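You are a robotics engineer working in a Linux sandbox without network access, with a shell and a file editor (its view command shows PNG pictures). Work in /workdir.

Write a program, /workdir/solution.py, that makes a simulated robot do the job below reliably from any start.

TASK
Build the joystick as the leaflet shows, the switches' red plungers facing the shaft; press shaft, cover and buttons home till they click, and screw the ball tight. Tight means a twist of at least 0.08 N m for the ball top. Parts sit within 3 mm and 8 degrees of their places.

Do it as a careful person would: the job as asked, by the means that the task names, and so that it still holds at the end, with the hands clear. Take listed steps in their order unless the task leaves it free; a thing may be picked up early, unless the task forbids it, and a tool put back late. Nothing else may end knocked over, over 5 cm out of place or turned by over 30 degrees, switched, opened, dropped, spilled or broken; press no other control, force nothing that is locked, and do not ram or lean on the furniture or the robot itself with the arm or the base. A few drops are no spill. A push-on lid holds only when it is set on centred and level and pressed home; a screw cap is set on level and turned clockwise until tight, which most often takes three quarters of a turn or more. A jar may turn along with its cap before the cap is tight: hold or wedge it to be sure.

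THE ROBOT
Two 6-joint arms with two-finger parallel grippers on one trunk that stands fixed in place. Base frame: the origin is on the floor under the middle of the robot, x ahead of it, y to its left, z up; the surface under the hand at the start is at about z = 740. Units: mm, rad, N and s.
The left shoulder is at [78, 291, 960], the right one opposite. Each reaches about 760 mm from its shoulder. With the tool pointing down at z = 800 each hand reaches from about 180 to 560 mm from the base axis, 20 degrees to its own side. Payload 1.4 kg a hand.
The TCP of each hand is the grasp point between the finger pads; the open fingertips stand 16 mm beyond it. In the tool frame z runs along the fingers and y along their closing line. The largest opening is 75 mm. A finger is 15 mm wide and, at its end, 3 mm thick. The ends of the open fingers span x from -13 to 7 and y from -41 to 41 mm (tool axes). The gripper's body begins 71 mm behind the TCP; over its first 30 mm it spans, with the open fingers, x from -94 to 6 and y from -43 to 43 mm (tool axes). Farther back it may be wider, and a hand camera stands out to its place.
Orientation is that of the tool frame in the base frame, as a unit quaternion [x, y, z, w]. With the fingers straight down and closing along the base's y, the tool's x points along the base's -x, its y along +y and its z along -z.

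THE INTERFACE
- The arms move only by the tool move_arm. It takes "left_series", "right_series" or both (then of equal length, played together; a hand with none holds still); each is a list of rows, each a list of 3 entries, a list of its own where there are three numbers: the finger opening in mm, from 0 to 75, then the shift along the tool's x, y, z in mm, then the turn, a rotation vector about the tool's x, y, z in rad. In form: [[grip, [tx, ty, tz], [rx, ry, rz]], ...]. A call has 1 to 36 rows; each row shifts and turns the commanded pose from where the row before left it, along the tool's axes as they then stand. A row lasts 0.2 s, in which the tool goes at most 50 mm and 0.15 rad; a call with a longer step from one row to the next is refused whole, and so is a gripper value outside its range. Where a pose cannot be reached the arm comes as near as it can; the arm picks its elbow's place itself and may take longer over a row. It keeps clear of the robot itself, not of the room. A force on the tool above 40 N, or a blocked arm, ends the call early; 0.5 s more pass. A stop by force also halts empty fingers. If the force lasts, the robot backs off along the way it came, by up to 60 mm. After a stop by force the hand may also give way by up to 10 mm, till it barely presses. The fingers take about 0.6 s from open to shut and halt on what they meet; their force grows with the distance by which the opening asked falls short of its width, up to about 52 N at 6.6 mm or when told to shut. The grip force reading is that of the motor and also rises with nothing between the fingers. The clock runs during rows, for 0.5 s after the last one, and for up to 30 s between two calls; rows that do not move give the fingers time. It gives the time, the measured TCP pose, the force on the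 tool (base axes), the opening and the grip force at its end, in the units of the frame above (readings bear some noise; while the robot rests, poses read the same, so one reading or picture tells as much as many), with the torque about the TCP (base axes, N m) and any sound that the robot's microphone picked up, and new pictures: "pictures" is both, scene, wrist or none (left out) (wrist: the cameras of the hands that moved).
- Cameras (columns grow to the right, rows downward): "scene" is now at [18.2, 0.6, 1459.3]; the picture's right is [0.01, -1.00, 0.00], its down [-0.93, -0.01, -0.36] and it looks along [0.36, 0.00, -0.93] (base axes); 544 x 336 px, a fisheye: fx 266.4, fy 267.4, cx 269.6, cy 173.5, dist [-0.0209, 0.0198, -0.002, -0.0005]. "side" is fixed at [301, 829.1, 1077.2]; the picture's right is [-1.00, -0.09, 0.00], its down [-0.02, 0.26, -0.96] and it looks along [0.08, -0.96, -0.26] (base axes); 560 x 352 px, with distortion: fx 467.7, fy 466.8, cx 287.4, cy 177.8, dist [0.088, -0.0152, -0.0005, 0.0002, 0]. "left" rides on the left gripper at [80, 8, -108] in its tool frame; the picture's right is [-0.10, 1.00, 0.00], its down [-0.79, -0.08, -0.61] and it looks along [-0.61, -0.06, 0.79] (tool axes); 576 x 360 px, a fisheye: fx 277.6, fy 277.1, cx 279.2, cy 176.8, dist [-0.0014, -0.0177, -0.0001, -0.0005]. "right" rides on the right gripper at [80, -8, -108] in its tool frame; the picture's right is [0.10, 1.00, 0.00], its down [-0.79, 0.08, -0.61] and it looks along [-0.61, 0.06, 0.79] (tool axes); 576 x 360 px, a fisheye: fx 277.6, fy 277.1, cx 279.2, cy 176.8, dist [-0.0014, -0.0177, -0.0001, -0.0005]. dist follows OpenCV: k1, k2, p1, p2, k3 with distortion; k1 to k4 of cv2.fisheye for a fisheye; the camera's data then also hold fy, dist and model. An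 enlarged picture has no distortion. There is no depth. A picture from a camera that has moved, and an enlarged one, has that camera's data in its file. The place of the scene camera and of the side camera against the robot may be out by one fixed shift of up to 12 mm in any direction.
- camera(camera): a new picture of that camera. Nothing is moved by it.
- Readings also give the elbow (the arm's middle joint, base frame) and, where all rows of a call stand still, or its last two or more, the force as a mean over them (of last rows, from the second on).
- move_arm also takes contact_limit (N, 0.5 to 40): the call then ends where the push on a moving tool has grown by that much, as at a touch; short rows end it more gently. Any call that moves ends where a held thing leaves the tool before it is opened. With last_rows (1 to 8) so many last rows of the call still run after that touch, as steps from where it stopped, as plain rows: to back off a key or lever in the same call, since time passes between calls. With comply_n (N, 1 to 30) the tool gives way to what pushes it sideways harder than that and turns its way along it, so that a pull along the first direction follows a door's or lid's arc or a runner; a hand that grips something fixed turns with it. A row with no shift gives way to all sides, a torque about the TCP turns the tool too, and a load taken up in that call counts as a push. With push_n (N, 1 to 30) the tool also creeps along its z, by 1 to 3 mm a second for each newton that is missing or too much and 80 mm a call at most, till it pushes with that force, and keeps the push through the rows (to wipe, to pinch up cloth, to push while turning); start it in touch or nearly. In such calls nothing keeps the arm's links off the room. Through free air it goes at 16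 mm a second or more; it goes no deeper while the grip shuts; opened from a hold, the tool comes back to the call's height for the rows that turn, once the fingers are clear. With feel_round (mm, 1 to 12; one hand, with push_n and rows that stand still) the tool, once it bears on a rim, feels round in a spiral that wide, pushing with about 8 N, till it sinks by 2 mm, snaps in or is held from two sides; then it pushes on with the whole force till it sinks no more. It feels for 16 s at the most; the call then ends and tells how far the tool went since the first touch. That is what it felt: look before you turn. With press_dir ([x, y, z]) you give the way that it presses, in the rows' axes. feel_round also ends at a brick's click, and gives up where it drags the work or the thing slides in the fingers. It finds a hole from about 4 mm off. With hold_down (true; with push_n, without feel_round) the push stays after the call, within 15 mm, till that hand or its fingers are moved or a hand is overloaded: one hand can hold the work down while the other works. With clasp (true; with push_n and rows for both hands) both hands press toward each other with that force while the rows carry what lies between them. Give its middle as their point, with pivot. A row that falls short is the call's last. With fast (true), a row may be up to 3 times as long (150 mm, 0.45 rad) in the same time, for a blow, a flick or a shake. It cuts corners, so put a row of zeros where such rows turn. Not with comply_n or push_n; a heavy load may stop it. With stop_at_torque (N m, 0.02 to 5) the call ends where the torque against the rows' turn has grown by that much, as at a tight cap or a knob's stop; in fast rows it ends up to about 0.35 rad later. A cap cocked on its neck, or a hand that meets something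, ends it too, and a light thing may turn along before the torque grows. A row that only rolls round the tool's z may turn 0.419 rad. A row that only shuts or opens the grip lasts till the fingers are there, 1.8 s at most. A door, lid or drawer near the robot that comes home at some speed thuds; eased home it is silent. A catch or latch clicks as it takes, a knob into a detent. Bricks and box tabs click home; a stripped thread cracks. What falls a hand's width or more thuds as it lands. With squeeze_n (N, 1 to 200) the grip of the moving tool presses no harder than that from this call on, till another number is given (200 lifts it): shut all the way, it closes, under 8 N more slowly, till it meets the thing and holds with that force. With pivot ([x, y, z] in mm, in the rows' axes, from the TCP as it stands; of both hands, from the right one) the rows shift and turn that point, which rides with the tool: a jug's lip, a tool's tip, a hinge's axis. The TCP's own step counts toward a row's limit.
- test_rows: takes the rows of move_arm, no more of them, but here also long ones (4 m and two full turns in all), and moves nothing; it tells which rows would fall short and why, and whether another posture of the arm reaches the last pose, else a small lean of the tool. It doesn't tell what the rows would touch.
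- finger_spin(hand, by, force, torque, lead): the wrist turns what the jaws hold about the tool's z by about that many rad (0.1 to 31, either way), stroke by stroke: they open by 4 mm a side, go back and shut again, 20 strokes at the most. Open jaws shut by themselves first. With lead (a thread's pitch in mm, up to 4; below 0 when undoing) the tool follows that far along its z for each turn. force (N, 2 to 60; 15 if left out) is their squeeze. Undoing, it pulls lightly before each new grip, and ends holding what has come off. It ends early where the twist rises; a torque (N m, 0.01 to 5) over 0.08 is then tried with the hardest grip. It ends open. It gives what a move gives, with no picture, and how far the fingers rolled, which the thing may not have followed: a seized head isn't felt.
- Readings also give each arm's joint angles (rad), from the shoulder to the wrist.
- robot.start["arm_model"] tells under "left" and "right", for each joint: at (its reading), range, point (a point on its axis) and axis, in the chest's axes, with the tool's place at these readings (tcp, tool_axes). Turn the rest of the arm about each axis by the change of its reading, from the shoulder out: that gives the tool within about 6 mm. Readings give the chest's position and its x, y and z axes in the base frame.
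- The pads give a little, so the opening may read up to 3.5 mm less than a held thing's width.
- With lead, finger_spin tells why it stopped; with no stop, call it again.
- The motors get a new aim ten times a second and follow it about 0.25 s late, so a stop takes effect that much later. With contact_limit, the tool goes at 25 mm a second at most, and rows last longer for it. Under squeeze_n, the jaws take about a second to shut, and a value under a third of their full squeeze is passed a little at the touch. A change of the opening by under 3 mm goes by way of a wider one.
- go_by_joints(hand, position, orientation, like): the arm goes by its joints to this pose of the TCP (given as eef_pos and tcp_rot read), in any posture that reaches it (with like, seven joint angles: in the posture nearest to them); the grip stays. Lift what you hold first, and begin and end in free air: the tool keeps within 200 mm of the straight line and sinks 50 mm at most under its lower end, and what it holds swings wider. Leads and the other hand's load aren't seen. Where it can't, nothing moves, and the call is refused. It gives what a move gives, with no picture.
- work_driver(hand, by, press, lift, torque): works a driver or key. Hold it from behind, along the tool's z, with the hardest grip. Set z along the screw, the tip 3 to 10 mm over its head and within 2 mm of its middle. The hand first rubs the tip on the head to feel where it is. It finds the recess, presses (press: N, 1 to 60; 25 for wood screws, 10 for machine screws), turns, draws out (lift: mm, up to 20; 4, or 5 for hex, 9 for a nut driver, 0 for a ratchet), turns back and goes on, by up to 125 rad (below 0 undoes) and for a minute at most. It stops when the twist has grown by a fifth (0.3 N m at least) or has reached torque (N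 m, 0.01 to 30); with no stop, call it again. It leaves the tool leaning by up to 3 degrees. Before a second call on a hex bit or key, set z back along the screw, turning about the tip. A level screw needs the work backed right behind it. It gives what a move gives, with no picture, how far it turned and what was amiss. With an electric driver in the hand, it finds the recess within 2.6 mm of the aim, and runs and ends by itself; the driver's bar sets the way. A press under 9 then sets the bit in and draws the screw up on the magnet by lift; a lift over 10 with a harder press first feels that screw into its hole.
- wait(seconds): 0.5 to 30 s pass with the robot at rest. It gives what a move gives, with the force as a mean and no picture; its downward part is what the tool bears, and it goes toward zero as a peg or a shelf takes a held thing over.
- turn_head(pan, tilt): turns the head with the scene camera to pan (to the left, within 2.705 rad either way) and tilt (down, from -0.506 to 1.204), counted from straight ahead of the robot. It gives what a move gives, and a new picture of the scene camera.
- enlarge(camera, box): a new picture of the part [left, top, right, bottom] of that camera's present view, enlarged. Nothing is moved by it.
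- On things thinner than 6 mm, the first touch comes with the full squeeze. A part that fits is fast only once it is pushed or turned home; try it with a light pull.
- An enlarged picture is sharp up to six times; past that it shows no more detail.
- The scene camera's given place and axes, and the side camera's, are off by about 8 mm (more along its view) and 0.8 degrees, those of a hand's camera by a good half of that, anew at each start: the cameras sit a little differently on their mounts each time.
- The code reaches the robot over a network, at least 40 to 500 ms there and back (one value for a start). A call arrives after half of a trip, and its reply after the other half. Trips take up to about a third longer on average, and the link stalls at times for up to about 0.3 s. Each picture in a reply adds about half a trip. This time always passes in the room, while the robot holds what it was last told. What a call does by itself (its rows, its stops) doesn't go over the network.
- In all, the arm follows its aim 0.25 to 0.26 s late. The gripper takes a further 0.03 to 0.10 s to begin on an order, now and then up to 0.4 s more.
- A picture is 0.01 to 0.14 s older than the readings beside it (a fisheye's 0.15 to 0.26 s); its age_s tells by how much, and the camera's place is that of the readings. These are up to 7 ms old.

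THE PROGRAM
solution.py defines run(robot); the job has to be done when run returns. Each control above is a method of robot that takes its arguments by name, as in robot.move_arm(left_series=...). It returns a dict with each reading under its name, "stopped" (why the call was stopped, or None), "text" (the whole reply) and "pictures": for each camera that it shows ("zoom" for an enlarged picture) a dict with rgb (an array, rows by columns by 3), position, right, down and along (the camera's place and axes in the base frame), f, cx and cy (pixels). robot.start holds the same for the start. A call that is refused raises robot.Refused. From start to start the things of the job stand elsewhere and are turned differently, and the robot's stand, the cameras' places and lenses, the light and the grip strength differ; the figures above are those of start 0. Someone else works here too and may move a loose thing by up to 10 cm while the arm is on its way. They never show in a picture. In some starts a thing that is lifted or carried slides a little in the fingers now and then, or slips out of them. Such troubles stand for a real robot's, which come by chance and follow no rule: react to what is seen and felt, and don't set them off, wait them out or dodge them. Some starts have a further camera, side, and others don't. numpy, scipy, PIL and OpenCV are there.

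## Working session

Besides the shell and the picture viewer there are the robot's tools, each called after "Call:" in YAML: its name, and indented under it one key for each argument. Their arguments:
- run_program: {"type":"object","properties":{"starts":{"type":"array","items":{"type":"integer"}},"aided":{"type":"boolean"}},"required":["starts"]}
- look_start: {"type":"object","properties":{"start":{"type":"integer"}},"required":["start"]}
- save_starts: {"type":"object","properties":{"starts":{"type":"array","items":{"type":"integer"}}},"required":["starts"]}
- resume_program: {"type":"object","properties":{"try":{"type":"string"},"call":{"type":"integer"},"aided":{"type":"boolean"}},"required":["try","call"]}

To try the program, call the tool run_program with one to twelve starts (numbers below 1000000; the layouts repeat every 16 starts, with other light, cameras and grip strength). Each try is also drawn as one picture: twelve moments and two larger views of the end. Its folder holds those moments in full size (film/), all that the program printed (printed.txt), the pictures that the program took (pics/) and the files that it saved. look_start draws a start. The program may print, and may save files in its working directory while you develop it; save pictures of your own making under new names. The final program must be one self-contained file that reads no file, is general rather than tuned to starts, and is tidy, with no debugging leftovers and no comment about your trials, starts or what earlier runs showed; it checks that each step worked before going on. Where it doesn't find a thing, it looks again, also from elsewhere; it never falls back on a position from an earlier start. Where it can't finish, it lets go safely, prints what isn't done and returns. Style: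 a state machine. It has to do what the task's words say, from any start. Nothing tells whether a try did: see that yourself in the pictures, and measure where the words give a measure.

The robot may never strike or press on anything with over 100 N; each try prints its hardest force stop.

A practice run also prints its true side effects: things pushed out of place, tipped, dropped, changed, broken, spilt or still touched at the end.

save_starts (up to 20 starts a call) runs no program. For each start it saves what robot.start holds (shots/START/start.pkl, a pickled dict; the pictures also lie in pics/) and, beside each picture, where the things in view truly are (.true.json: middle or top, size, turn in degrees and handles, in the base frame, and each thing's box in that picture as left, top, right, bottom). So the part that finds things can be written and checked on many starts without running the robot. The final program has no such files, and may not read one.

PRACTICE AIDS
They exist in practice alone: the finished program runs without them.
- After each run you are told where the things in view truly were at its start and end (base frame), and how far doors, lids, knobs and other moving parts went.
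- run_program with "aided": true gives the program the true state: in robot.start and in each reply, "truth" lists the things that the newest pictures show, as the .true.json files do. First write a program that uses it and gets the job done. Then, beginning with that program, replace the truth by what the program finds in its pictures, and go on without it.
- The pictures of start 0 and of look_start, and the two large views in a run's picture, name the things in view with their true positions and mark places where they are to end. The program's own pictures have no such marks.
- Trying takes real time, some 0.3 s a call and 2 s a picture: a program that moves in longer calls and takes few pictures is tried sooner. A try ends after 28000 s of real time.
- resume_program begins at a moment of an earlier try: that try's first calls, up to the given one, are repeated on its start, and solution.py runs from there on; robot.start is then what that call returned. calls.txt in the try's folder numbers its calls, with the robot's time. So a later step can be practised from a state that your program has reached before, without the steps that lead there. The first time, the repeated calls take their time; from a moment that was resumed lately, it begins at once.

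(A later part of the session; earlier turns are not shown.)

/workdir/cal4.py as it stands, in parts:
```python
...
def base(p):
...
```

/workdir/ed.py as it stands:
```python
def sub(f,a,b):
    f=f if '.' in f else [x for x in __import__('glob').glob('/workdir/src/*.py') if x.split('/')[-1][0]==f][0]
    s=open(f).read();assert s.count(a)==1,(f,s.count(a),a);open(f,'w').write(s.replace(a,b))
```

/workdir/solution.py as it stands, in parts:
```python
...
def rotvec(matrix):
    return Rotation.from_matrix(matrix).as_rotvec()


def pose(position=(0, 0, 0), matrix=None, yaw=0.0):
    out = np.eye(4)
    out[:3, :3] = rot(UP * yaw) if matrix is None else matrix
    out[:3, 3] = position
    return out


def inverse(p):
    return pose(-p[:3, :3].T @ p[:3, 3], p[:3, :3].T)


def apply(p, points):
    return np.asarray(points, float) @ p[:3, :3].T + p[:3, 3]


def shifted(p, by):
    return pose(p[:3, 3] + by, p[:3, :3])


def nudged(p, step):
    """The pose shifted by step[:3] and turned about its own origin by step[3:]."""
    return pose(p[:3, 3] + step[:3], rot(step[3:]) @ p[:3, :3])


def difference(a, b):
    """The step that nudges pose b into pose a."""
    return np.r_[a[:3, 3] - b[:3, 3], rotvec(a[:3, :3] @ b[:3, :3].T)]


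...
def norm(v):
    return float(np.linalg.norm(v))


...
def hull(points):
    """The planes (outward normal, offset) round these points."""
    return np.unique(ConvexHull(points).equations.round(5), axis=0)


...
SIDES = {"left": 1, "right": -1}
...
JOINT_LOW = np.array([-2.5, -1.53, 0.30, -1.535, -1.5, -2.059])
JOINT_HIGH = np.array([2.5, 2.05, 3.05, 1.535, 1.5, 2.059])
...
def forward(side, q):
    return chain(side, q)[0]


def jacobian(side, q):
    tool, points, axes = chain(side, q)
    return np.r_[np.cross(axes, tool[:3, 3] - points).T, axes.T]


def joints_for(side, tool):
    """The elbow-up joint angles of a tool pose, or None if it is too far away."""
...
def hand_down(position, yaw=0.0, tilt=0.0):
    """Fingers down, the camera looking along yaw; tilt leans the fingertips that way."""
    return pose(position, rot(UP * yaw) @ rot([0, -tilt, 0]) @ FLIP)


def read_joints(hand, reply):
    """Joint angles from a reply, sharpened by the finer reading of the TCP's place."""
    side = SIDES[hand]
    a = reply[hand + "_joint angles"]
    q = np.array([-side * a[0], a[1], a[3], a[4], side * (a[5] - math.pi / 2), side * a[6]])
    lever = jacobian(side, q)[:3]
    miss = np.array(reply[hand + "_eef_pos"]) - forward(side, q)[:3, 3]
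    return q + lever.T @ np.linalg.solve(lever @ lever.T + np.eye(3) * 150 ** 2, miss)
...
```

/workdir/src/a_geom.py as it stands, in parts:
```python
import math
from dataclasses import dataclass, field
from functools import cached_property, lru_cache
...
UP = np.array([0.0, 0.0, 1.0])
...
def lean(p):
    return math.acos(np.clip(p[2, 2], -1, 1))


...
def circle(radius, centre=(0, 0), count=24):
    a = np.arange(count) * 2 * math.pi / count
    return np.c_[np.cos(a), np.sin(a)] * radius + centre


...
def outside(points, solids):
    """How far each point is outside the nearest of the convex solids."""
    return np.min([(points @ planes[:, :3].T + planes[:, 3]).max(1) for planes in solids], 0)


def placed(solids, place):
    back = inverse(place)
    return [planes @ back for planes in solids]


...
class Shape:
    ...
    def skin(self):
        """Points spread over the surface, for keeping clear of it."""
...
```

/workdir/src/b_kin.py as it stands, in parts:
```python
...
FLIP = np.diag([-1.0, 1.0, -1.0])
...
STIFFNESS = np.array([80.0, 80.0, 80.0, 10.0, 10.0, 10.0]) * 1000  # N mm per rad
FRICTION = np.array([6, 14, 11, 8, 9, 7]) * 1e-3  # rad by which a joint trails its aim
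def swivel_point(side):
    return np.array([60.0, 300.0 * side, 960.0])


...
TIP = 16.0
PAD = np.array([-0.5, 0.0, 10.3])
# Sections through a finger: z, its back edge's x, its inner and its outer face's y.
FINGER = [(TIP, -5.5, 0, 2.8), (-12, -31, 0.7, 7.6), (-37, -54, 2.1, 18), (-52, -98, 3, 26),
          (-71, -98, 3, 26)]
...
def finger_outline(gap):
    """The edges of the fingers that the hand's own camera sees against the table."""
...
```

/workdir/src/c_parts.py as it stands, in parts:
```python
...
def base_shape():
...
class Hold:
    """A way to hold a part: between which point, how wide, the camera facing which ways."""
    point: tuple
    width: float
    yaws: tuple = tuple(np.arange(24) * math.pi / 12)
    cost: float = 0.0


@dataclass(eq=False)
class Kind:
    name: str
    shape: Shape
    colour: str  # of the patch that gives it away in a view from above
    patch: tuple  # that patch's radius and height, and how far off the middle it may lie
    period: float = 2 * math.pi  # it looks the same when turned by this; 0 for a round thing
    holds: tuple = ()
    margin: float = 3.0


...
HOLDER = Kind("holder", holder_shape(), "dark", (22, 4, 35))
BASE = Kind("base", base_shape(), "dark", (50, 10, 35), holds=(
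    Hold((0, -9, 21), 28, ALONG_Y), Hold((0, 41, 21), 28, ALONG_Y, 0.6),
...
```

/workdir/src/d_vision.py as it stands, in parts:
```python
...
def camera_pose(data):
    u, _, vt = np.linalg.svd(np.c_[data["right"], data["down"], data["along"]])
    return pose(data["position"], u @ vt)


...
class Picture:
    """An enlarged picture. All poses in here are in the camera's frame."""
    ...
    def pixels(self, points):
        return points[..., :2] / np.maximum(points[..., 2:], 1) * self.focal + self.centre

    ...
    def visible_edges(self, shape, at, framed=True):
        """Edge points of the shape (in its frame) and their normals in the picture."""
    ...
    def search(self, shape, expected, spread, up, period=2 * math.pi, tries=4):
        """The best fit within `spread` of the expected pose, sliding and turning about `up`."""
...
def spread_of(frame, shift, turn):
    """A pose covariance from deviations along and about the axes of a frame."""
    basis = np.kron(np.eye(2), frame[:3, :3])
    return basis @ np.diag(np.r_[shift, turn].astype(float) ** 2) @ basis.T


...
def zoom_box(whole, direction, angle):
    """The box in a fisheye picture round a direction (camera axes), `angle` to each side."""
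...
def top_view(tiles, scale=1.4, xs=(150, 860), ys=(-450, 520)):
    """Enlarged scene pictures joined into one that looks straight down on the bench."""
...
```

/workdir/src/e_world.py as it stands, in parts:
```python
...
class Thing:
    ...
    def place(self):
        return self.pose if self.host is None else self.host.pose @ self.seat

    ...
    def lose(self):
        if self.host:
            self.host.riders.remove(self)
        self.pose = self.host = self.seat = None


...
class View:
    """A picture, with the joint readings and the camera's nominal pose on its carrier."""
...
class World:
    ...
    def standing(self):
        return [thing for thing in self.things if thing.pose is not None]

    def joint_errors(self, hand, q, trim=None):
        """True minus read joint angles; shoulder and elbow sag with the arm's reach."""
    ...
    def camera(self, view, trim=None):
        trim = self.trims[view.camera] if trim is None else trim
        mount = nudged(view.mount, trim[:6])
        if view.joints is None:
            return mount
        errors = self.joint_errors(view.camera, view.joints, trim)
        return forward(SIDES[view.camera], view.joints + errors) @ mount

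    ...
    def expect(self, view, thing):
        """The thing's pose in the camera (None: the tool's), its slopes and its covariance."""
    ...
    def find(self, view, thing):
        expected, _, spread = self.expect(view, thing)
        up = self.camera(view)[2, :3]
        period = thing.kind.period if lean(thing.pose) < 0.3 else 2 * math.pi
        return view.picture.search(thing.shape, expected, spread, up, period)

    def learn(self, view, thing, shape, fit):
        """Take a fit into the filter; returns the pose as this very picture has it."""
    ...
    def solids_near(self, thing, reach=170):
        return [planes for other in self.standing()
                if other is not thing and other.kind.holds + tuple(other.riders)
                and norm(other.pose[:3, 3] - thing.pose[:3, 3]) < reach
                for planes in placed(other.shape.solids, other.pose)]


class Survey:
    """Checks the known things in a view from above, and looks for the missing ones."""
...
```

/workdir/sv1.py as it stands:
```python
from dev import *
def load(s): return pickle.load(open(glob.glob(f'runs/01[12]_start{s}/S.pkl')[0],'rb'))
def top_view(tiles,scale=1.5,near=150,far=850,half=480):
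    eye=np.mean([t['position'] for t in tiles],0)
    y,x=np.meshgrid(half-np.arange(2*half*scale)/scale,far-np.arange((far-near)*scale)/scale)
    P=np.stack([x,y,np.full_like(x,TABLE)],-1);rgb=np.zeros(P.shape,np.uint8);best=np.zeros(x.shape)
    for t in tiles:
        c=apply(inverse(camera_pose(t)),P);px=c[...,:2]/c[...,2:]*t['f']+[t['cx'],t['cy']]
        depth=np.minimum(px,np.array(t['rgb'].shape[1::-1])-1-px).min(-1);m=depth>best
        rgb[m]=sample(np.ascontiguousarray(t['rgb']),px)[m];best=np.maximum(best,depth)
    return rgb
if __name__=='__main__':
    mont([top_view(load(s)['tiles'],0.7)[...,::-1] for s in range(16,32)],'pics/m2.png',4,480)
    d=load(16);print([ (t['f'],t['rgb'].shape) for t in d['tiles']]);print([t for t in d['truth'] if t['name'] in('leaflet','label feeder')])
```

```bash
cd /workdir && python3 - <<'E'
from ed import sub
sub('b','''def box(xs, ys, zs):
    return hull(np.array([[x, y, z] for x in xs for y in ys for z in zs], float))


@lru_cache
def gripper_solids(gap):
    solids = [box((-98, 8), (-46, 46), (-57, -112)), box((-80, -8), (-36, 36), (-112, -280)),
              box((-10, 108), (-24, 24), (-100, -145))]
    for side in (1, -1):
        for pair in zip(FINGER, FINGER[1:]):
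            solids.append(hull([[x, side * (gap / 2 + y), z] for z, back, *faces in pair
                                for x in (back, 5.3) for y in faces]))
    return solids
''','''def box(xs, ys, zs):
    return np.array([[x, y, z] for x in xs for y in ys for z in zs], float)


HAND_BOXES = [box((-98, 8), (-46, 46), (-57, -112)), box((-80, -8), (-36, 36), (-112, -280)),
              box((-10, 108), (-24, 24), (-100, -145))]
HAND_SOLIDS = [hull(corners) for corners in HAND_BOXES]


@lru_cache
def finger_solids(gap):
    return [hull([[x, side * (gap / 2 + y), z] for z, back, *faces in pair
                  for x in (back, 5.3) for y in faces])
            for side in (1, -1) for pair in zip(FINGER, FINGER[1:])]


def gripper_corners(gap):
    return np.concatenate(HAND_BOXES + [box((back, 5.3), (-gap / 2 - y, gap / 2 + y), [z])
                                        for z, back, _, y in FINGER])
''')
sub('e','''            wobble = np.array([0.7] * 3 + [0.003] * 3) * (2 if view.joints is None else 1)
''','''            wobble = np.array([0.7] * 3 + [0.003] * 3) * (2 if view.joints is None else 1)
            wobble *= 1 if thing.kind.holds or thing.kind is HOLDER else 6
''')
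E
cat > src/g_arm.py <<'E'
# ----------------------------------------------------------------------------
# An arm with its gripper and camera
# ----------------------------------------------------------------------------

DITHER = FRICTION * [1, 1, -1, -1, -1, 1]


class Trouble(Exception):
    """A step did not go as planned."""


class Arm:
    def __init__(self, robot, world, hand):
        self.robot, self.world, self.hand, self.side = robot, world, hand, SIDES[hand]
        self.take(robot.start)
        self.aim, self.grip, self.droop = self.q, 75.0, np.zeros(6)
        self.whole = robot.start["pictures"][hand]
        self.mount = inverse(forward(self.side, self.q)) @ camera_pose(self.whole)
        self.load = self.held = None
        self.parked = False

    def take(self, reply):
        self.reply = reply
        self.q = read_joints(self.hand, reply)
        self.gap = reply[self.hand + "_finger_gap"]
        self.force = np.array(reply[self.hand + "_wrist_force"])

    @property
    def tool(self):
        return forward(self.side, self.q + self.world.joint_errors(self.hand, self.q))

    def joints(self, tool):
        """What the joints will read when the tool truly has this pose."""
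        q = joints_for(self.side, tool)
        if np.isnan(q).any():
            raise Trouble("a pose is out of reach")
        return q - self.world.joint_errors(self.hand, q)

    def play(self, aims, **options):
        """Command these joint angles one after the other, in as few rows as is allowed."""
        rows, last = [], forward(self.side, self.aim)
        for aim in np.clip(aims, JOINT_LOW + 0.005, JOINT_HIGH - 0.005):
            step = jacobian(self.side, (self.aim + aim) / 2) @ (aim - self.aim)
            count = max(1, math.ceil(max(norm(step[:3]) / 42, norm(step[3:]) / 0.13)))
            for q in np.linspace(self.aim, aim, count + 1)[1:]:
                following = forward(self.side, q)
                step = inverse(last) @ following
                rows.append([self.grip, step[:3, 3].tolist(), rotvec(step[:3, :3]).tolist()])
                last = following
            self.aim = aim
        for first in range(0, len(rows), 36):
            series = {self.hand + "_series": rows[first:first + 36]}
            self.take(self.robot.move_arm(**series, **options))
            if self.reply["stopped"] or "out of reach" in self.reply["text"]:
                self.aim = self.q
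                raise Trouble(self.reply["stopped"] or "the arm fell short")

    def resync(self, tool):
        """Go to a pose in free air such that the commanded pose is known again."""
        self.aim = self.joints(tool)
        read = forward(self.side, self.aim)
        self.take(self.robot.go_by_joints(
            hand=self.hand, position=read[:3, 3].tolist(),
            orientation=Rotation.from_matrix(read[:3, :3]).as_quat().tolist()))

    def line(self, tool, count):
        """Joint angles in so many steps along the straight line to a pose."""
        start = self.tool
        step = difference(tool, start)
        return np.array([self.joints(nudged(start, step * (k + 1) / count)) for k in range(count)])

    def view(self, point, radius):
        """An enlarged picture round a point, with the fingers marked as hiding things."""
        trim = self.world.trims[self.hand][:6]
        direction = apply(inverse(self.tool @ nudged(self.mount, trim)), point)
        box = zoom_box(self.whole, direction, radius / norm(direction))
        self.take(self.robot.enlarge(camera=self.hand, box=box))
        picture = Picture(self.reply["pictures"]["zoom"])
        turn = forward(self.side, self.q)[:3, :3].T @ picture.read[:3, :3]
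        mount = pose(self.mount[:3, 3], turn)
        picture.blockers = placed(finger_solids(round(self.gap)), inverse(nudged(mount, trim)))
        return View(self.hand, picture, mount, self.q)
E
cat > exp_a.py <<'E'
import pickle,time
np.set_printoptions(precision=2,suppress=True,linewidth=170)
def run(robot):
    w=World();A={h:Arm(robot,w,h) for h in SIDES};rng=np.random.default_rng(0)
    a=A['right'];a.resync(hand_down([230,-430,950],0.3));print(a.reply['text'][:300]);print(a.q-a.aim)
    r=robot.enlarge(camera='right',box=[200,100,300,200]);print(r.keys(),r['text'],r['pictures']['zoom']['rgb'].shape)
    a=A['left'];a.resync(hand_down([300,140,950],0))
    for P,yaw,tilt in[([400,0,860],-0.7,0),([330,120,860],0.8,0)]:
        T=hand_down(P,yaw,tilt);q0=a.joints(T);q1=a.joints(shifted(T,[0,0,14]));J=jacobian(1,q0)[:3]
        sg=np.where(np.abs(q0-q1)>3e-3,np.sign(q0-q1),0)
        def prof(amps,n):
            return [q1+(q0-q1)*min(1,(k+1)/n)+DITHER*x*(-1)**k for k,x in enumerate(amps)]
        V={'c1.5':prof([1.5]*10+[1.3,1.1,.9,.6,0],10),'c2':prof([2]*8+[1.8,1.6,1.4,1.2,1,.7,0],10),'3-1':prof(list(np.linspace(3,0.8,14))+[0],12),
           'slow':[x for x in prof(list(np.linspace(1.8,0.5,10)),8) for _ in (0,1)]+[q0]}
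        for name,path in V.items():
            E=[];Q=[]
            for i in range(5):
                a.play([q1+rng.normal(0,0.02,6),q1,q1]+path);E.append(J@(a.q-q0));Q.append(a.q-q0)
            print(name,'mean',np.mean(E,0),'sd',np.std(E,0,ddof=1),'q',np.mean(Q,0)*1e3,np.std(Q,0,ddof=1)*1e3)
    for x in(1.2,1.5,2,3):
        a.play([q0+DITHER*x*(-1)**k for k in range(7)]+[q0]);u=a.q;a.play([q0+DITHER*x*(-1)**k for k in range(8)]+[q0]);print(x,(u-a.q)*1e3,J@(u-a.q))
    for T in [hand_down([212,100,760],0),hand_down([240,100,760],0),hand_down([270,100,760],0),hand_down([212,100,760],-1.5),hand_down([212,100,760],-2.5)]:
        d=inverse(forward(1,a.aim))@T
        r=robot.test_rows(left_series=[[75,d[:3,3].tolist(),rotvec(d[:3,:3]).tolist()]]);print(r.keys(),r['text'][:400])
E
cat > build.sh <<'E'
#!/bin/bash
# usage: build.sh [extra files]
cd /workdir; python3 - "$@" <<'P'
import sys,glob
open('solution.py','w').write('\n\n'.join(open(f).read() for f in sorted(glob.glob('src/[a-z]_*.py'))+sys.argv[1:]))
P
python3 -m py_compile solution.py
E
chmod +x build.sh; ./build.sh exp_a.py
```

```text
(no output)
```

Call:
run_program:
  starts: [40]

```text
start 40: the program ran to its end; ended at 206 s after 56 calls; force stops 0; side effects: none; picture: runs/015_start40/film.png
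truly, at the start (base frame, mm): joystick base middle [429.0, 2.0, 756.0], turned -85.0 degrees; micro switch middle [326.0, 1.0, 745.0], turned 117.0 degrees; micro switch middle [291.0, -123.0, 745.0], turned -107.0 degrees; micro switch middle [293.0, -184.0, 745.0], turned -25.0 degrees; micro switch middle [562.0, -68.0, 745.0], turned -127.0 degrees; actuator ring middle [579.0, -238.0, 746.0], turned -102.0 degrees; dust sleeve middle [298.0, 79.0, 756.0], turned -128.0 degrees; steel shaft middle [485.0, -167.0, 791.0], turned -74.0 degrees; joystick cover middle [471.0, 155.0, 764.0], turned 19.0 degrees; fire button middle [361.0, -124.0, 754.0], turned -71.0 degrees; fire button middle [336.0, 186.0, 754.0], turned -76.0 degrees; ball top middle [583.0, 20.0, 757.0], turned 131.0 degrees; address label middle [513.0, 335.0, 815.0], turned -90.0 degrees; parts holder middle [492.0, -193.0, 748.0], turned -74.0 degrees; label feeder middle [557.0, 335.0, 777.0], turned -90.0 degrees; brown mailer right inner wall middle [374.0, 456.0, 741.0], turned to 0.0 degrees (shut 90.0, open 0.0)
truly, at the end (base frame, mm): joystick base middle [429.0, 2.0, 756.0], turned -85.0 degrees; micro switch middle [326.0, 1.0, 745.0], turned 117.0 degrees; micro switch middle [291.0, -123.0, 745.0], turned -107.0 degrees; micro switch middle [293.0, -184.0, 745.0], turned -25.0 degrees; micro switch middle [562.0, -68.0, 745.0], turned -127.0 degrees; actuator ring middle [579.0, -238.0, 746.0], turned -102.0 degrees; dust sleeve middle [298.0, 79.0, 756.0], turned -128.0 degrees; steel shaft middle [485.0, -167.0, 791.0], turned -74.0 degrees; joystick cover middle [471.0, 155.0, 764.0], turned 19.0 degrees; fire button middle [361.0, -124.0, 754.0], turned -71.0 degrees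; fire button middle [336.0, 186.0, 754.0], turned -76.0 degrees; ball top middle [583.0, 20.0, 757.0], turned 131.0 degrees; address label middle [513.0, 335.0, 815.0], turned -90.0 degrees; label feeder middle [557.0, 335.0, 777.0], turned -90.0 degrees; brown mailer right inner wall middle [374.0, 456.0, 741.0], turned to 0.0 degrees (shut 90.0, open 0.0); brown mailer right wall top middle [374.0, 485.0, 741.0], turned to 0.0 degrees (shut 90.0, open 0.0)
truly, parts that move: brown mailer right inner wall turns from 90 (shut) to 0 (open) degrees: 0 at the start, 0 to 0 on the way, 0 at the end; brown mailer right wall top turns from 90 (shut) to 0 (open) degrees: 0 at the start, 0 to 0 on the way, 0 at the end
_pos: [313.1, 115.0, 959.4]
left_tcp_rot: [0.003, 1.0, -0.006, 0.003]
left_wrist_force: [0.4, 0.6, 0.3]
left_torque: [0.02, 0.02, -0.03]
left_finger_gap: 75.0
left_finger_force: 0.0
left_joint angles: [0.553, 0.29, 0.0, 1.573, 1.267, 1.564, 0.55]
left_elbow: [140.3, 247.0, 1213.1]
[ 0.01  0.01 -0.01  0.01 -0.01 -0.01]
dict_keys(['stopped', 'text', '5.47 times; it has an f, cx and cy of its own', 'pictures']) 5.47 times; it has an f, cx and cy of its own (576, 576, 3)
c1.5 mean [-0.56  0.56 -1.47] sd [0.67 0.79 2.43] q [-0.15  2.78  1.43  0.73  0.97  0.86] [1.09 4.76 4.88 3.08 1.27 1.79]
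c2 mean [-0.93  0.93 -1.71] sd [1.38 0.43 1.11] q [-0.02  4.02  0.55  3.26  0.62  0.25] [1.34 1.22 5.76 3.01 0.81 2.22]
3-1 mean [0.07 1.6  0.46] sd [0.45 0.86 2.6 ] q [ 1.94 -0.13 -0.89  5.12  1.45 -2.91] [1.07 7.73 8.94 6.34 1.36 1.99]
slow mean [0.62 1.41 0.79] sd [0.85 0.62 2.63] q [ 2.11  0.92 -4.45  5.94  2.12 -3.72] [0.89 4.98 3.01 2.15 0.18 1.05]
c1.5 mean [ 1.35 -0.41  1.43] sd [0.76 0.78 0.75] q [-0.77 -0.86 -5.84  2.66  2.78 -1.42] [2.18 1.87 3.78 2.01 0.78 1.8 ]
c2 mean [ 0.58 -0.12  0.01] sd [0.67 0.52 0.68] q [-0.77  1.29 -2.29 -0.05  2.23 -1.8 ] [1.62 3.12 2.93 1.78 0.14 2.44]
3-1 mean [2.14 0.08 1.89] sd [0.58 0.36 0.87] q [ 2.42 -2.27 -5.76  1.21  1.1  -4.  ] [1.35 4.47 3.2  1.69 1.31 2.19]
slow mean [0.86 0.41 1.04] sd [0.6  0.29 0.85] q [ 1.62 -0.36 -4.32  3.41  0.98 -4.88] [1.57 2.56 3.21 3.87 1.48 1.78]
1.2 [ 3.7  -1.    0.47 -5.25 -3.51 -6.99] [1.26 0.16 0.28]
1.5 [ 1.28  3.06 -3.21  1.77 -5.37  7.07] [ 0.4  -0.84  0.01]
2 [-0.52  3.28 -3.41 -5.34 -8.1   5.07] [ 1.39 -2.45  0.01]
3 [  3.02  19.78 -14.07  -7.58  -7.9   10.1 ] [ 4.54 -2.78 -2.73]
dict_keys(['stopped', 'text', 'every row is in reach', 'pictures']) every row is in reach
dict_keys(['stopped', 'text', 'every row is in reach', 'pictures']) every row is in reach
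dict_keys(['stopped', 'text', 'every row is in reach', 'pictures']) every row is in reach
dict_keys(['stopped', 'text', 'left hand would fall short', 'pictures']) left hand would fall short: row 1 (row 1: the arm would meet the robot's body; short by 17.0 mm and 0.227 rad; no clear posture reaches the last pose from here; it does with the tool turned by [-0.017, 0.262, 0.0] rad about the base axes)
dict_keys(['stopped', 'text', 'left hand would fall short', 'pictures']) left hand would fall short: row 1 (row 1: joint 6 at its end (1 is at the shoulder); short by 118.0 mm and 2.251 rad; no clear posture reaches the last pose from here)
```

```bash
cd /workdir && cat > src/f_plan.py <<'E'
# ----------------------------------------------------------------------------
# Planning: which hand holds a part how, and the way there
# ----------------------------------------------------------------------------

TILTS = {0.0: 0.0, 0.25: 0.6, -0.25: 0.9, 0.5: 1.6}  # leans of the hand, and what each costs
OWN_PLATE = np.array([[x, y, 850.0] for x in (130, 150) for y in range(-330, 331, 15)])


@dataclass
class Plan:
    hand: str
    hold: Hold
    grasp: np.ndarray  # the tool in the part's frame
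    target: np.ndarray  # where the part is to go
    cost: float


class Clutter:
    """All that a hand has to keep clear of."""

    def __init__(self, world, skip=None):
        points, margins = [OWN_PLATE], [np.zeros(len(OWN_PLATE))]
        for thing in world.things:
            carrier = thing.host or thing
            if carrier.pose is not None and skip not in (thing, carrier):
                points.append(apply(thing.place, thing.kind.shape.skin))
                margins.append(np.full(len(points[-1]), carrier.kind.margin))
        self.points, self.margins = np.concatenate(points), np.concatenate(margins)

    def room(self, tool, gap, load=()):
        """The least distance from the gripper and from the solids it carries."""
        local = apply(inverse(tool), self.points)
        near = (np.abs(local - [0, 0, -80]) < [150, 130, 210]).all(1)
        solids = [*HAND_SOLIDS, *finger_solids(round(gap)), *load]
        return (outside(local[near], solids) - self.margins[near]).min(initial=50)

    def opening(self, tool, width):
        """The finger gap that is best for coming down round a part, and the room it leaves."""
        choices = [(width + 2 * play, min(self.room(shifted(tool, UP * up), width + 2 * play)
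                                          for up in (0, 15, 35)), play) for play in (8, 5, 3)]
        return max(choices, key=lambda choice: min(choice[1] + 1, choice[2]))[:2]


def strain(world, hand, tools):
    """The cost of tool poses: high near the joints' limits, endless beyond them."""
    q = joints_for(SIDES[hand], tools)
    q = q - world.joint_errors(hand, q)
    slack = np.minimum(q - JOINT_LOW, JOINT_HIGH - q)
    cost = 3 * np.clip(0.3 - slack, 0, None).sum(-1) + 0.1 * abs(q[..., 5]) + 0.5 * abs(q[..., 1])
    return np.where(slack.min(-1) > 0.07, cost, np.inf)


@lru_cache
def grasps_of(kind):
    """Every grasp that leaves the hand clear of the part itself and of the table."""
    found = []
    for hold in kind.holds:
        solids = HAND_SOLIDS + finger_solids(round(hold.width + 6))
        for yaw in hold.yaws:
            for tilt, cost in TILTS.items():
                grasp = hand_down(hold.point, yaw, tilt) @ pose(-hold.pad)
                if (apply(grasp, gripper_corners(hold.width))[:, 2].min() > 0
                        and outside(apply(inverse(grasp), kind.shape.skin), solids).min() > 0):
                    found.append((hold, grasp, cost * kind.upright + hold.cost))
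    holds, grasps, costs = zip(*found)
    return holds, np.array(grasps), np.array(costs)


def turned(kind, at):
    """All the poses in which a part looks as it does in this one."""
    period = kind.period or math.pi / 12
    return [at @ pose(yaw=k * period) for k in range(round(2 * math.pi / period))]


def plans(world, thing, start, targets, extras=0.0, hands=SIDES):
    """Ways to bring a thing from a pose to one of the targets, the cheapest first."""
    holds, grasps, costs = grasps_of(thing.kind)
    clutter, targets = Clutter(world, thing), np.array(targets)
    picks, places = start @ grasps, targets[:, None] @ grasps
    table = np.array([
        costs + np.reshape(extras, (-1, 1))
        + np.maximum(*(strain(world, hand, shifted(picks, UP * up)) for up in (0, 10)))
        + np.maximum(*(strain(world, hand, shifted(places, UP * up)) for up in (0, 15)))
        for hand in hands])

    @lru_cache(maxsize=None)
    def crowding(k, target=None):
        tool = picks[k] if target is None else places[target, k]
        room = clutter.opening(tool, holds[k].width)[1]
        return np.inf if room < 0 else 0.15 * max(0, 9 - room)

    waiting = []
    for order, index in enumerate(np.argsort(table, axis=None)[:1500]):
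        hand, target, k = np.unravel_index(index, table.shape)
        cost = table[hand, target, k]
        if cost == np.inf:
            break
        while waiting and (waiting[0][0] < cost + 0.4 or len(waiting) > 25):
            yield heapq.heappop(waiting)[2]
        if crowding(k) < np.inf and crowding(k, target) < np.inf:
            cost += crowding(k) + crowding(k, target)
            plan = Plan(list(hands)[hand], holds[k], grasps[k], targets[target], cost)
            heapq.heappush(waiting, (cost, order, plan))
    yield from (plan for _, _, plan in sorted(waiting))


def raised(side, q, height):
    """The arm's posture with the TCP straight above, as near as the joints allow."""
    tool = forward(side, q)
    tool[2, 3] = max(tool[2, 3], height)
    inward = (swivel_point(side) - tool[:3, 3]) * [0.01, 0.01, 0]
    while np.isnan(q := joints_for(side, tool)).any():
        tool = shifted(tool, inward)
    return np.clip(q, JOINT_LOW + 0.03, JOINT_HIGH - 0.03)


def route(world, hand, start, goal, gap, load=()):
    """Joint angles that lead straight up, across above everything, and straight down."""
    side, clutter = SIDES[hand], Clutter(world)
    ends = [forward(side, q)[2, 3] for q in (start, goal)]

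    def room(level):
        a, b = raised(side, start, level), raised(side, goal, level)
        step = jacobian(side, (a + b) / 2) @ (b - a)
        path = np.linspace(a, b, 2 + int(norm(step[:3]) / 15 + norm(step[3:]) / 0.15))
        return min(clutter.room(forward(side, q + world.joint_errors(hand, q)), gap, load)
                   for q in path)

    levels = np.arange(min(ends), max(*ends, 960) + 1, 20)
    level = next((z for z in levels if room(z) > 16), None) or max(levels, key=room)
    up, down = ([raised(side, q, z) for z in np.arange(level, end, -25)]
                for q, end in zip((start, goal), ends))
    return up[::-1] + down + [goal]
E
python3 - <<'E'
from ed import sub
sub('a','import math\n','import heapq\nimport math\n')
sub('c','''    cost: float = 0.0


@dataclass(eq=False)''','''    cost: float = 0.0
    pad: np.ndarray = field(default_factory=lambda: np.array([-0.5, 0.0, 10.3]))


@dataclass(eq=False)''')
sub('c','''    margin: float = 3.0
''','''    margin: float = 2.0
    upright: float = 1.0  # how much it matters that the hand does not lean
''')
sub('c','''BASE = Kind("base", base_shape(), "dark", (50, 10, 35), holds=(''','''BASE = Kind("base", base_shape(), "dark", (50, 10, 35), margin=0, holds=(''')
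sub('b','PAD = np.array([-0.5, 0.0, 10.3])\n','')
sub('g','''    def view(self, point, radius):''','''    def travel(self, tool, grip=None):
        """Go to a pose over all that is in the way."""
        self.parked = False
        load = placed([self.load.shape.envelope], self.held) if self.load else ()
        self.grip = self.grip if grip is None else grip
        path = route(self.world, self.hand, self.q, self.joints(tool), max(self.gap, self.grip), load)
        self.play([q + self.droop for q in path + path[-1:]])

    def ease(self, tool, speed=2.5, learn=True):
        """Go straight to a pose; a dying dither keeps friction from holding the joints back."""
        step = difference(tool, self.tool)
        path = self.line(tool, max(5, math.ceil(norm(step[:3]) / speed + norm(step[3:]) / 0.05)))
        sizes = [2.0] * (len(path) - 2) + [1.8, 1.6, 1.4, 1.2, 1.0, 0.7, 0, 0]
        self.play([path[min(k, len(path) - 1)] + self.droop + DITHER * size * (-1) ** (len(sizes) - k)
                   for k, size in enumerate(sizes)])
        if learn:
            self.droop += 0.5 * np.clip(path[-1] - self.q, -FRICTION, FRICTION)
        return difference(self.tool, tool)

    def pushing(self, q, force):
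        """The command that makes the arm at these joint angles push down with that force."""
        return q + self.droop - force * jacobian(self.side, q)[2] / STIFFNESS

    def set_grip(self, grip):
        self.grip = float(np.clip(grip, 0, 75))
        self.play([self.aim] * 3)

    def park(self):
        if not self.parked:
            self.travel(hand_down([230, 430 * self.side, 950], 0.0))
            self.parked = True

    def calibrate(self):
        """Learn how the camera sits from where it sees the fingers."""
        for grip, radius in ((75, 62), (36, 42)):
            self.set_grip(grip)
            view = self.view(apply(self.tool, [0, 0, 8]), radius)
            view.picture.blockers = []
            shape = finger_outline(self.gap)
            expected, _, spread = self.world.expect(view, None)
            fit = view.picture.search(shape, expected, spread, expected[:3, 2], tries=8)
            log("calibrate", view, [(shape, fit)], self.hand, fit.score)
            if fit.score > GOOD_FIT:
                self.world.learn(view, None, shape, fit)

    def view(self, point, radius):''')
sub('g','''        self.take(self.robot.enlarge(camera=self.hand, box=box))
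        picture = Picture(self.reply["pictures"]["zoom"])
''','''        picture = Picture(self.robot.enlarge(camera=self.hand, box=box)["pictures"]["zoom"])
''')
E
grep -n "enlarge\|turn_head\|box" runs/011_start16/calls.txt | head -20; grep -n "def \|f'" cal9.py | head; python3 - <<'E'
import pickle,glob
d=pickle.load(open(glob.glob('/workdir/runs/011_start16/S.pkl')[0],'rb'))
print({k:v for k,v in d['scene'].items() if k!='rgb'})
E
```

```text
3:3 7.3 s turn_head
4:4 8.0 s enlarge
5:5 8.7 s enlarge
6:6 9.3 s enlarge
7:7 10.0 s enlarge
8:8 10.7 s enlarge
9:9 11.4 s enlarge
10:10 12.1 s enlarge
12:12 15.2 s enlarge
13:13 15.8 s enlarge
15:15 18.9 s enlarge
5:def lines(p,gap):
6:    out=[];xf=lambda z:p['xf']+p['fs']*(16-z)
13:def shape(p,gap):
32:def proj(x):
41:    def res(x): return np.r_[np.concatenate([((a-t)*nn).sum(1)*w for (a,_),(t,nn,w) in zip(proj(x),tg)]),(x-x0)/sd*0.7]
{'position': array([ 3.1600e+01, -1.0000e-01,  1.4699e+03]), 'right': array([-9.e-04, -1.e+00,  0.e+00]), 'down': array([-8.678e-01,  8.000e-04, -4.970e-01]), 'along': array([ 4.970e-01, -4.000e-04, -8.678e-01]), 'f': 266.4, 'cx': 269.6, 'cy': 173.5, 'fy': 267.4, 'dist': array([-0.0209,  0.0198, -0.002 , -0.0005]), 'model': 'fisheye', 'age_s': 0.178}
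```

```bash
cd /workdir && cat > src/h_job.py <<'E'
# ----------------------------------------------------------------------------
# The job: a state machine in which each state returns the next one
# ----------------------------------------------------------------------------


@dataclass(eq=False)
class Step:
    name: str
    kind: Kind
    seat: np.ndarray  # in the base's frame
    entry: float  # how far above its seat the part can first catch on something
    press: float = 0.0  # the force that clicks it home
    drop: float = 0.0  # how far above its seat it is let go
    part: Thing = None


def build_steps():
    return [*[Step(f"switch {k + 1}", SWITCH, seat, 9.5) for k, seat in enumerate(SWITCH_SEATS)],
            Step("shaft", SHAFT, pose([*AXIS, 12]), 11.5, press=30),
            Step("ring", RING, pose([*AXIS, SOCKET_TOP]), 78.5, drop=12),
            Step("cover", COVER, pose([0, 0, 12]), 25, press=30),
            *[Step(f"button {k + 1}", BUTTON, pose([*hole, 28.5]), 17.5, press=30)
              for k, hole in enumerate(BUTTON_HOLES)],
            Step("sleeve", SLEEVE, pose([*AXIS, 61]), 41),
            Step("ball", BALL, pose([*AXIS, 92]), 10)]


class Job:
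    def __init__(self, robot):
        self.robot, self.world = robot, World()
        self.arms = {hand: Arm(robot, self.world, hand) for hand in SIDES}
        self.base = self.world.the(BASE)
        self.world.the(SHAFT).sit(self.world.the(HOLDER), SHAFT_IN_HOLDER)
        self.steps = build_steps()
        self.scene = None
        self.step = self.part = self.plan = self.arm = None

    def run(self, state):
        while state:
            checkpoint(self, state)  #D
            state = state()

    # -- looking --

    def look_from_head(self):
        for arm in self.arms.values():
            arm.park()
        back = inverse(camera_pose(self.scene))
        tiles = []
        for x in (290, 570):
            for y in (-270, 10, 290):
                box = zoom_box(self.scene, apply(back, [x, y, TABLE]), 0.22)
                tiles.append(self.robot.enlarge(camera="scene", box=box)["pictures"]["zoom"])
        survey = Survey(self.world, top_view(tiles))
        survey.run()
        log("survey", survey.view, [(t.shape, Fit(self.world.expect(survey.view, t)[0])) for t in self.world.standing()], [t.kind.name for t in self.world.things if t.pose is None])  #D

    def see(self, arm, thing, view):
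        """Where a standing thing is according to this view."""
        world, picture = self.world, view.picture
        own = picture.blockers
        picture.blockers = own + placed(world.solids_near(thing), inverse(world.camera(view)))
        fit = world.find(view, thing)
        log("see", view, [(thing.shape, fit)], thing.kind.name, round(fit.score, 2), fit.count, difference(world.camera(view) @ fit.pose, thing.pose) * DEG)  #D
        if fit.score < GOOD_FIT:
            raise Trouble(f"the {thing.kind.name} is not where it was")
        seen = world.learn(view, thing, thing.shape, fit)
        picture.blockers = own
        return seen

    def see_load(self, arm, view):
        """Measure how the held part sits in the fingers, and let it hide what is behind it."""
        shape, mount = arm.load.shape, inverse(self.world.expect(view, None)[0])
        expected = inverse(mount) @ arm.held
        spread = spread_of(inverse(mount), [1.5, 0.6, 1.5], [0.015, 0.05, 0.03])
        fit = view.picture.search(shape, expected, spread, expected[:3, 2], arm.load.kind.period)
        log("load", view, [(shape, fit)], arm.load.kind.name, round(fit.score, 2), fit.count, difference(mount @ fit.pose, arm.held) * DEG)  #D
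        if fit.score < GOOD_FIT:
            raise Trouble(f"the {arm.load.kind.name} is not seen in the fingers")
        arm.held = mount @ fit.pose
        view.picture.blockers = view.picture.blockers + placed(shape.solids, fit.pose)

    def sight(self, arm, thing):
        """Look at a thing from high above, which also ties this arm to the head's view."""
        away = (thing.pose[:3, 3] - swivel_point(arm.side)) * [1, 1, 0]
        stand = swivel_point(arm.side) + away * min(1, 400 / norm(away)) + UP * -70
        self.use(arm).travel(hand_down(stand, math.atan2(away[1], away[0])), 75)
        self.see(arm, thing, arm.view(thing.pose[:3, 3], 110))

    def use(self, arm):
        for other in self.arms.values():
            if other is not arm:
                other.park()
        self.arm = arm
        return arm

    # -- states --

    def prepare(self):
        for arm in self.arms.values():
            arm.resync(hand_down([230, 430 * arm.side, 950]))
            arm.parked = True
            arm.calibrate()
        self.scene = self.robot.turn_head(pan=0.0, tilt=1.05)["pictures"]["scene"]
        return self.survey

    def survey(self):
        self.look_from_head()
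        for arm in self.arms.values():
            self.sight(arm, self.base)
        return self.choose

    def choose(self):
        todo = [step for step in self.steps if step.part is None]
        if not todo:
            return None
        self.step = step = todo[0]
        targets = turned(step.kind, self.base.pose @ shifted(step.seat, UP * step.drop))
        options = [(plan, part) for part in self.world.all(step.kind) if part.host is not self.base
                   for plan in islice(plans(self.world, part, part.place, targets), 1)]
        self.plan, self.part = min(options, key=lambda option: option[0].cost)
        log("plan", None, [], step.name, self.plan.hand, self.plan.hold.point, round(lean(self.plan.grasp @ pose(matrix=FLIP)), 2), round(self.plan.cost, 2), self.part.place[:3, 3])  #D
        return self.fetch

    def fetch(self):
        part, plan = self.part, self.plan
        arm, carrier = self.use(self.arms[plan.hand]), part.host or part
        clutter = Clutter(self.world, part)
        gap = clutter.opening(part.place @ plan.grasp, plan.hold.width)[0]
        above = part.kind.shape.skin[:, 2].max() - plan.hold.point[2] + 24
        arm.travel(shifted(part.place @ plan.grasp, UP * above), min(75, gap + 16))
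        self.see(arm, carrier, arm.view(part.place[:3, 3], 45 if carrier.kind.margin else 80))
        arm.grip = gap
        miss = arm.ease(shifted(part.place @ plan.grasp, UP * (above - 10)))
        self.see(arm, carrier, arm.view(part.place[:3, 3], 25 if carrier.kind.margin else 80))
        for _ in range(3):
            miss = arm.ease(part.place @ plan.grasp)
            log("down", None, [], miss * DEG, arm.droop * 1e3)  #D
            if np.abs(miss[:3]).max() < 1.3:
                break
        arm.set_grip(0)
        log("grip", None, [], arm.gap, plan.hold.width, difference(arm.tool, part.place @ plan.grasp) * DEG)  #D
        arm.load, arm.held = part, inverse(arm.tool) @ part.place
        arm.held = shifted(arm.held, [0, -apply(arm.held, plan.hold.point)[1], 0])
        part.lose()
        arm.play(arm.line(shifted(arm.tool, UP * 20), 4) + arm.droop)
        log("lifted", None, [], arm.gap, arm.force)  #D
        return self.carry

    def carry(self):
        arm, step = self.arm, self.step
        seat = inverse(self.base.pose) @ self.plan.target @ pose(UP * -step.drop)
        self.seat = seat
        arm.travel(shifted(self.base.pose @ seat, UP * (step.entry + 18)) @ inverse(arm.held))
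        return self.insert

    def look_at_seat(self, radius):
        arm = self.arm
        view = arm.view(apply(arm.tool @ arm.held, [0, 0, 0]), radius)
        self.see_load(arm, view)
        return self.see(arm, self.base, view) @ self.seat

    def insert(self):
        arm, step = self.arm, self.step
        seat = self.look_at_seat(70)
        for _ in range(3):
            arm.ease(shifted(seat, UP * (step.entry + 5)) @ inverse(arm.held))
            seat = self.look_at_seat(45)
            miss = difference(arm.tool @ arm.held, seat)
            log("hover", None, [], miss * DEG, arm.droop * 1e3)  #D
            if norm(miss[:2]) < 1.0:
                break
        miss = arm.ease(shifted(seat, UP * (step.drop - 3)) @ inverse(arm.held), 1.5, learn=False)
        log("sunk", None, [], miss * DEG, arm.force, arm.reply["text"][:0])  #D
        seat = self.look_at_seat(45)
        log("seen", None, [], difference(arm.tool @ arm.held, seat) * DEG)  #D
        return None
E
python3 - <<'E'
from ed import sub
sub('a','from functools import cached_property, lru_cache\n','from functools import cached_property, lru_cache\nfrom itertools import islice\n')
sub('g','self.hand, fit.score)\n','self.hand, fit.score)  #D\n')
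E
cat > hooks.py <<'E'
import pickle,time,os,glob,sys
np.set_printoptions(precision=1,suppress=True,linewidth=170)
DEG=np.array([1,1,1,57.3,57.3,57.3])
class Counted:
    Refused=Exception
    def __init__(s,r): s.r=r;s.n=0;s.start=r.start;s.Refused=r.Refused;s.truth={};s.clock=0
    def __getattr__(s,k):
        f=getattr(s.r,k)
        def g(**kw):
            s.n+=1;r=f(**kw);s.clock=r.get('clock',s.clock);s.last=r
            if 'truth' in r and r['truth']: s.truth=r['truth']
            odd=[l for l in r['text'].split('\n') if not l.startswith(('left_','right_','chest','head','clock')) and l.strip()]
            if k not in('enlarge','test_rows','turn_head') and odd: print('   !',s.n,k,' | '.join(odd)[:400])
            return r
        return g
R=None;T0=time.time();LOGN=[0]
def log(tag,view,items,*a):
    LOGN[0]+=1;name=''
    if view is not None:
        pic=view.picture;name=f'v{R.n:03d}_{tag}'
        im=np.clip(255*(pic.rgb[...,::-1]/255.)**(1/1.4),0,255).astype(np.uint8).copy()
        for k,(sh,fit) in enumerate(items):
            P,_=pic.visible_edges(sh,fit.pose)
            for x,y in pic.pixels(apply(fit.pose,P)): cv2.circle(im,(int(x*16),int(y*16)),12,[(0,255,255),(255,0,255),(0,255,0)][k%3],-1,cv2.LINE_AA,4)
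        cv2.imwrite(name+'.jpg',im)
        if tag!='survey': pickle.dump(dict(rgb=cv2.imencode('.png',pic.rgb)[1],f=pic.focal,centre=pic.centre,read=pic.read,blockers=pic.blockers,mount=view.mount,joints=view.joints,camera=view.camera,poses=[f.pose for _,f in items],a=a),open(name+'.pkl','wb'))
    print(f'{R.n:3d} {tag}',*[round(x,2) if isinstance(x,float) else x for x in a],flush=True)
KINDS={k.name:k for k in KIT}
class Pk(pickle.Pickler):
    def persistent_id(s,o):
        if isinstance(o,Kind): return ('kind',o.name)
        if isinstance(o,Counted): return ('robot',)
        if isinstance(o,type) and o.__module__==Job.__module__: return ('cls',o.__name__)
class Un(pickle.Unpickler):
    def persistent_load(s,p): return KINDS[p[1]] if p[0]=='kind' else R if p[0]=='robot' else globals()[p[1]]
def checkpoint(job,state):
    print(f'== {state.__name__} call {R.n} clock {R.clock:.0f} real {time.time()-T0:.0f}',flush=True)
    with open(f's{R.n:03d}.state','wb') as f: Pk(f).dump((job,state.__name__))
def resume(folder,n):
    job,name=Un(open(glob.glob(f'/workdir/runs/{folder}*/s{n:03d}.state')[0],'rb')).load();R.n=n
    return job,getattr(job,name)
E
cat > go.py <<'E'
def run(robot):
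    global R
    R=Counted(robot);job=Job(R);job.run(job.prepare)
E
./build.sh hooks.py go.py
```

```text
(no output)
```

Call:
run_program:
  starts: [0]

```text
start 0: the program ran to its end; ended at 96 s after 39 calls; force stops 0; side effects: js switch1 is still touched; picture: runs/016_start0/film.png
truly, at the start (base frame, mm): joystick base middle [356.0, 22.0, 756.0], turned -113.0 degrees; micro switch middle [246.0, -57.0, 745.0], turned 68.0 degrees; micro switch middle [225.0, -131.0, 745.0], turned 61.0 degrees; micro switch middle [498.0, 88.0, 745.0], turned 84.0 degrees; micro switch middle [212.0, 12.0, 745.0], turned -93.0 degrees; actuator ring middle [476.0, -25.0, 746.0], turned -29.0 degrees; dust sleeve middle [334.0, -97.0, 756.0], turned -6.0 degrees; steel shaft middle [411.0, -91.0, 791.0], turned -89.0 degrees; joystick cover middle [430.0, 205.0, 764.0], turned 142.0 degrees; fire button middle [231.0, 74.0, 754.0], turned -118.0 degrees; fire button middle [248.0, 221.0, 754.0], turned -172.0 degrees; ball top middle [296.0, -184.0, 757.0], turned 57.0 degrees; parts holder middle [412.0, -118.0, 748.0], turned -89.0 degrees; address label middle [463.0, 385.0, 815.0], turned -90.0 degrees; label feeder middle [507.0, 385.0, 777.0], turned -90.0 degrees; leaflet middle [657.0, 70.0, 873.0], turned -96.0 degrees
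truly, at the end (base frame, mm): joystick base middle [356.0, 22.0, 756.0], turned -113.0 degrees; micro switch middle [246.0, -57.0, 745.0], turned 68.0 degrees; micro switch middle [351.0, 28.0, 769.0], turned 66.0 degrees; micro switch middle [498.0, 88.0, 745.0], turned 84.0 degrees; micro switch middle [212.0, 12.0, 745.0], turned -93.0 degrees; actuator ring middle [476.0, -25.0, 746.0], turned -29.0 degrees; dust sleeve middle [334.0, -97.0, 756.0], turned -6.0 degrees; steel shaft middle [411.0, -91.0, 791.0], turned -89.0 degrees; joystick cover middle [430.0, 205.0, 764.0], turned 142.0 degrees; fire button middle [231.0, 74.0, 754.0], turned -118.0 degrees; fire button middle [248.0, 221.0, 754.0], turned -172.0 degrees; ball top middle [296.0, -184.0, 757.0], turned 57.0 degrees; parts holder middle [412.0, -118.0, 748.0], turned -89.0 degrees; brown mailer right inner wall middle [324.0, 506.0, 741.0], turned to 0.0 degrees (shut 90.0, open 0.0); brown mailer right wall top middle [324.0, 535.0, 741.0], turned to 0.0 degrees (shut 90.0, open 0.0); brown mailer right front ear middle [247.0, 573.0, 741.0], turned to -0.0 degrees (shut 90.0, open 0.0)
truly, parts that move: brown mailer right inner wall turns from 90 (shut) to 0 (open) degrees: 0 at the start, 0 to 0 on the way, 0 at the end; brown mailer right wall top turns from 90 (shut) to 0 (open) degrees: 0 at the start, 0 to 0 on the way, 0 at the end; brown mailer right front ear turns from 90 (shut) to 0 (open) degrees: -0 at the start, -0 to -0 on the way, -0 at the end; brown mailer right outer wall turns from 90 (shut) to 0 (open) degrees: -0 at the start, -0 to -0 on the way, -0 at the end
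w a turn about the tool's z of: [2.094, -2.094]
 19 see base 0.83 1001 [ -6.7 -12.8   2.1  -0.6  -0.2  -2.7]
   ! 20 move_arm left joints allow a turn about the tool's z of: [1.396, -2.793]
   ! 21 move_arm right joints allow a turn about the tool's z of: [2.094, -2.094]
 22 see base 0.84 1000 [-0.9 -5.6  2.  -1.1  0.7  0.2]
== choose call 22 clock 54 real 88
 22 plan switch 1 right (0, 2.1, 8) 0.0 1.96 [ 225.5 -127.2  740. ]
== fetch call 22 clock 54 real 90
   ! 23 move_arm right joints allow a turn about the tool's z of: [2.443, -0.524]
 24 see switch 0.81 315 [-0.5 -1.5 -0.6 -0.4 -0.2  0.1]
   ! 25 move_arm right joints allow a turn about the tool's z of: [2.443, -0.698]
 26 see switch 0.78 307 [-0.1 -0.3  0.3 -0.2 -0.1 -0.2]
   ! 27 move_arm right joints allow a turn about the tool's z of: [2.443, -0.698]
 27 down [ 0.1  0.5 -0.1 -0.1  0.1 -0.1] [ 0.6 -2.   2.9 -1.8  0.4  3.5]
   ! 28 move_arm right joints allow a turn about the tool's z of: [2.443, -0.698]
 28 grip 19.4 20.2 [ 0.2  0.5 -0.2 -0.2 -0.  -0.1]
   ! 29 move_arm right joints allow a turn about the tool's z of: [2.443, -0.698]
 29 lifted 19.4 [-1.  -0.3 -3. ]
== carry call 29 clock 71 real 111
   ! 30 move_arm right joints allow a turn about the tool's z of: [2.443, -1.745]
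== insert call 30 clock 74 real 115
 31 load switch 0.86 258 [-1.1 -0.1  1.4  0.2 -0.   0.1]
 31 see base 0.86 850 [-2.2  1.8  0.1  0.   0.1  0.2]
   ! 32 move_arm right joints allow a turn about the tool's z of: [2.443, -1.745]
 33 load switch 0.83 260 [ 0.7  0.  -1.1  0.3 -0.4 -0.3]
 33 see base 0.85 569 [-0.4  0.7  0.3  0.2 -0.  -0. ]
 33 hover [-0.6 -1.3 15.7  0.1 -0.4  0.4] [ 0.9  0.5 -1.   0.2  0.9  3. ]
   ! 34 move_arm right joints allow a turn about the tool's z of: [2.443, -1.745]
 35 load switch 0.82 260 [ 0.2  0.1 -0.3  0.2  0.3  0.1]
 35 see base 0.86 574 [-0.2  0.1  0.1  0.1  0.1 -0. ]
 35 hover [-1.  -0.9 15.4 -0.5 -0.1  0.1] [ 0.6  1.7 -2.6 -1.3  1.8  2.4]
   ! 36 move_arm right joints allow a turn about the tool's z of: [2.443, -1.745]
 37 load switch 0.8 255 [ 0.6 -0.2 -0.7  0.   0.6 -0.6]
 37 see base 0.85 579 [ 0.1  0.   0.   0.1  0.1 -0. ]
 37 hover [-0.6  0.5 14.3 -0.5  0.3  0.8] [-0.2 -0.  -1.  -1.1  0.8  1.5]
   ! 38 move_arm right joints allow a turn about the tool's z of: [2.443, -1.745]
 38 sunk [ 0.3 -0.2  4.5  0.   0.1 -0.1] [-1.5 -0.9  2. ] 
 39 load switch 0.85 260 [-0.6  0.1  0.9 -0.  -0.7  0.7]
 39 see base 0.83 506 [ 0.8 -0.1 -0.3  0.2 -0.  -0.1]
 39 seen [-0.3  0.6  0.9  0.6 -0.  -0.8]
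```

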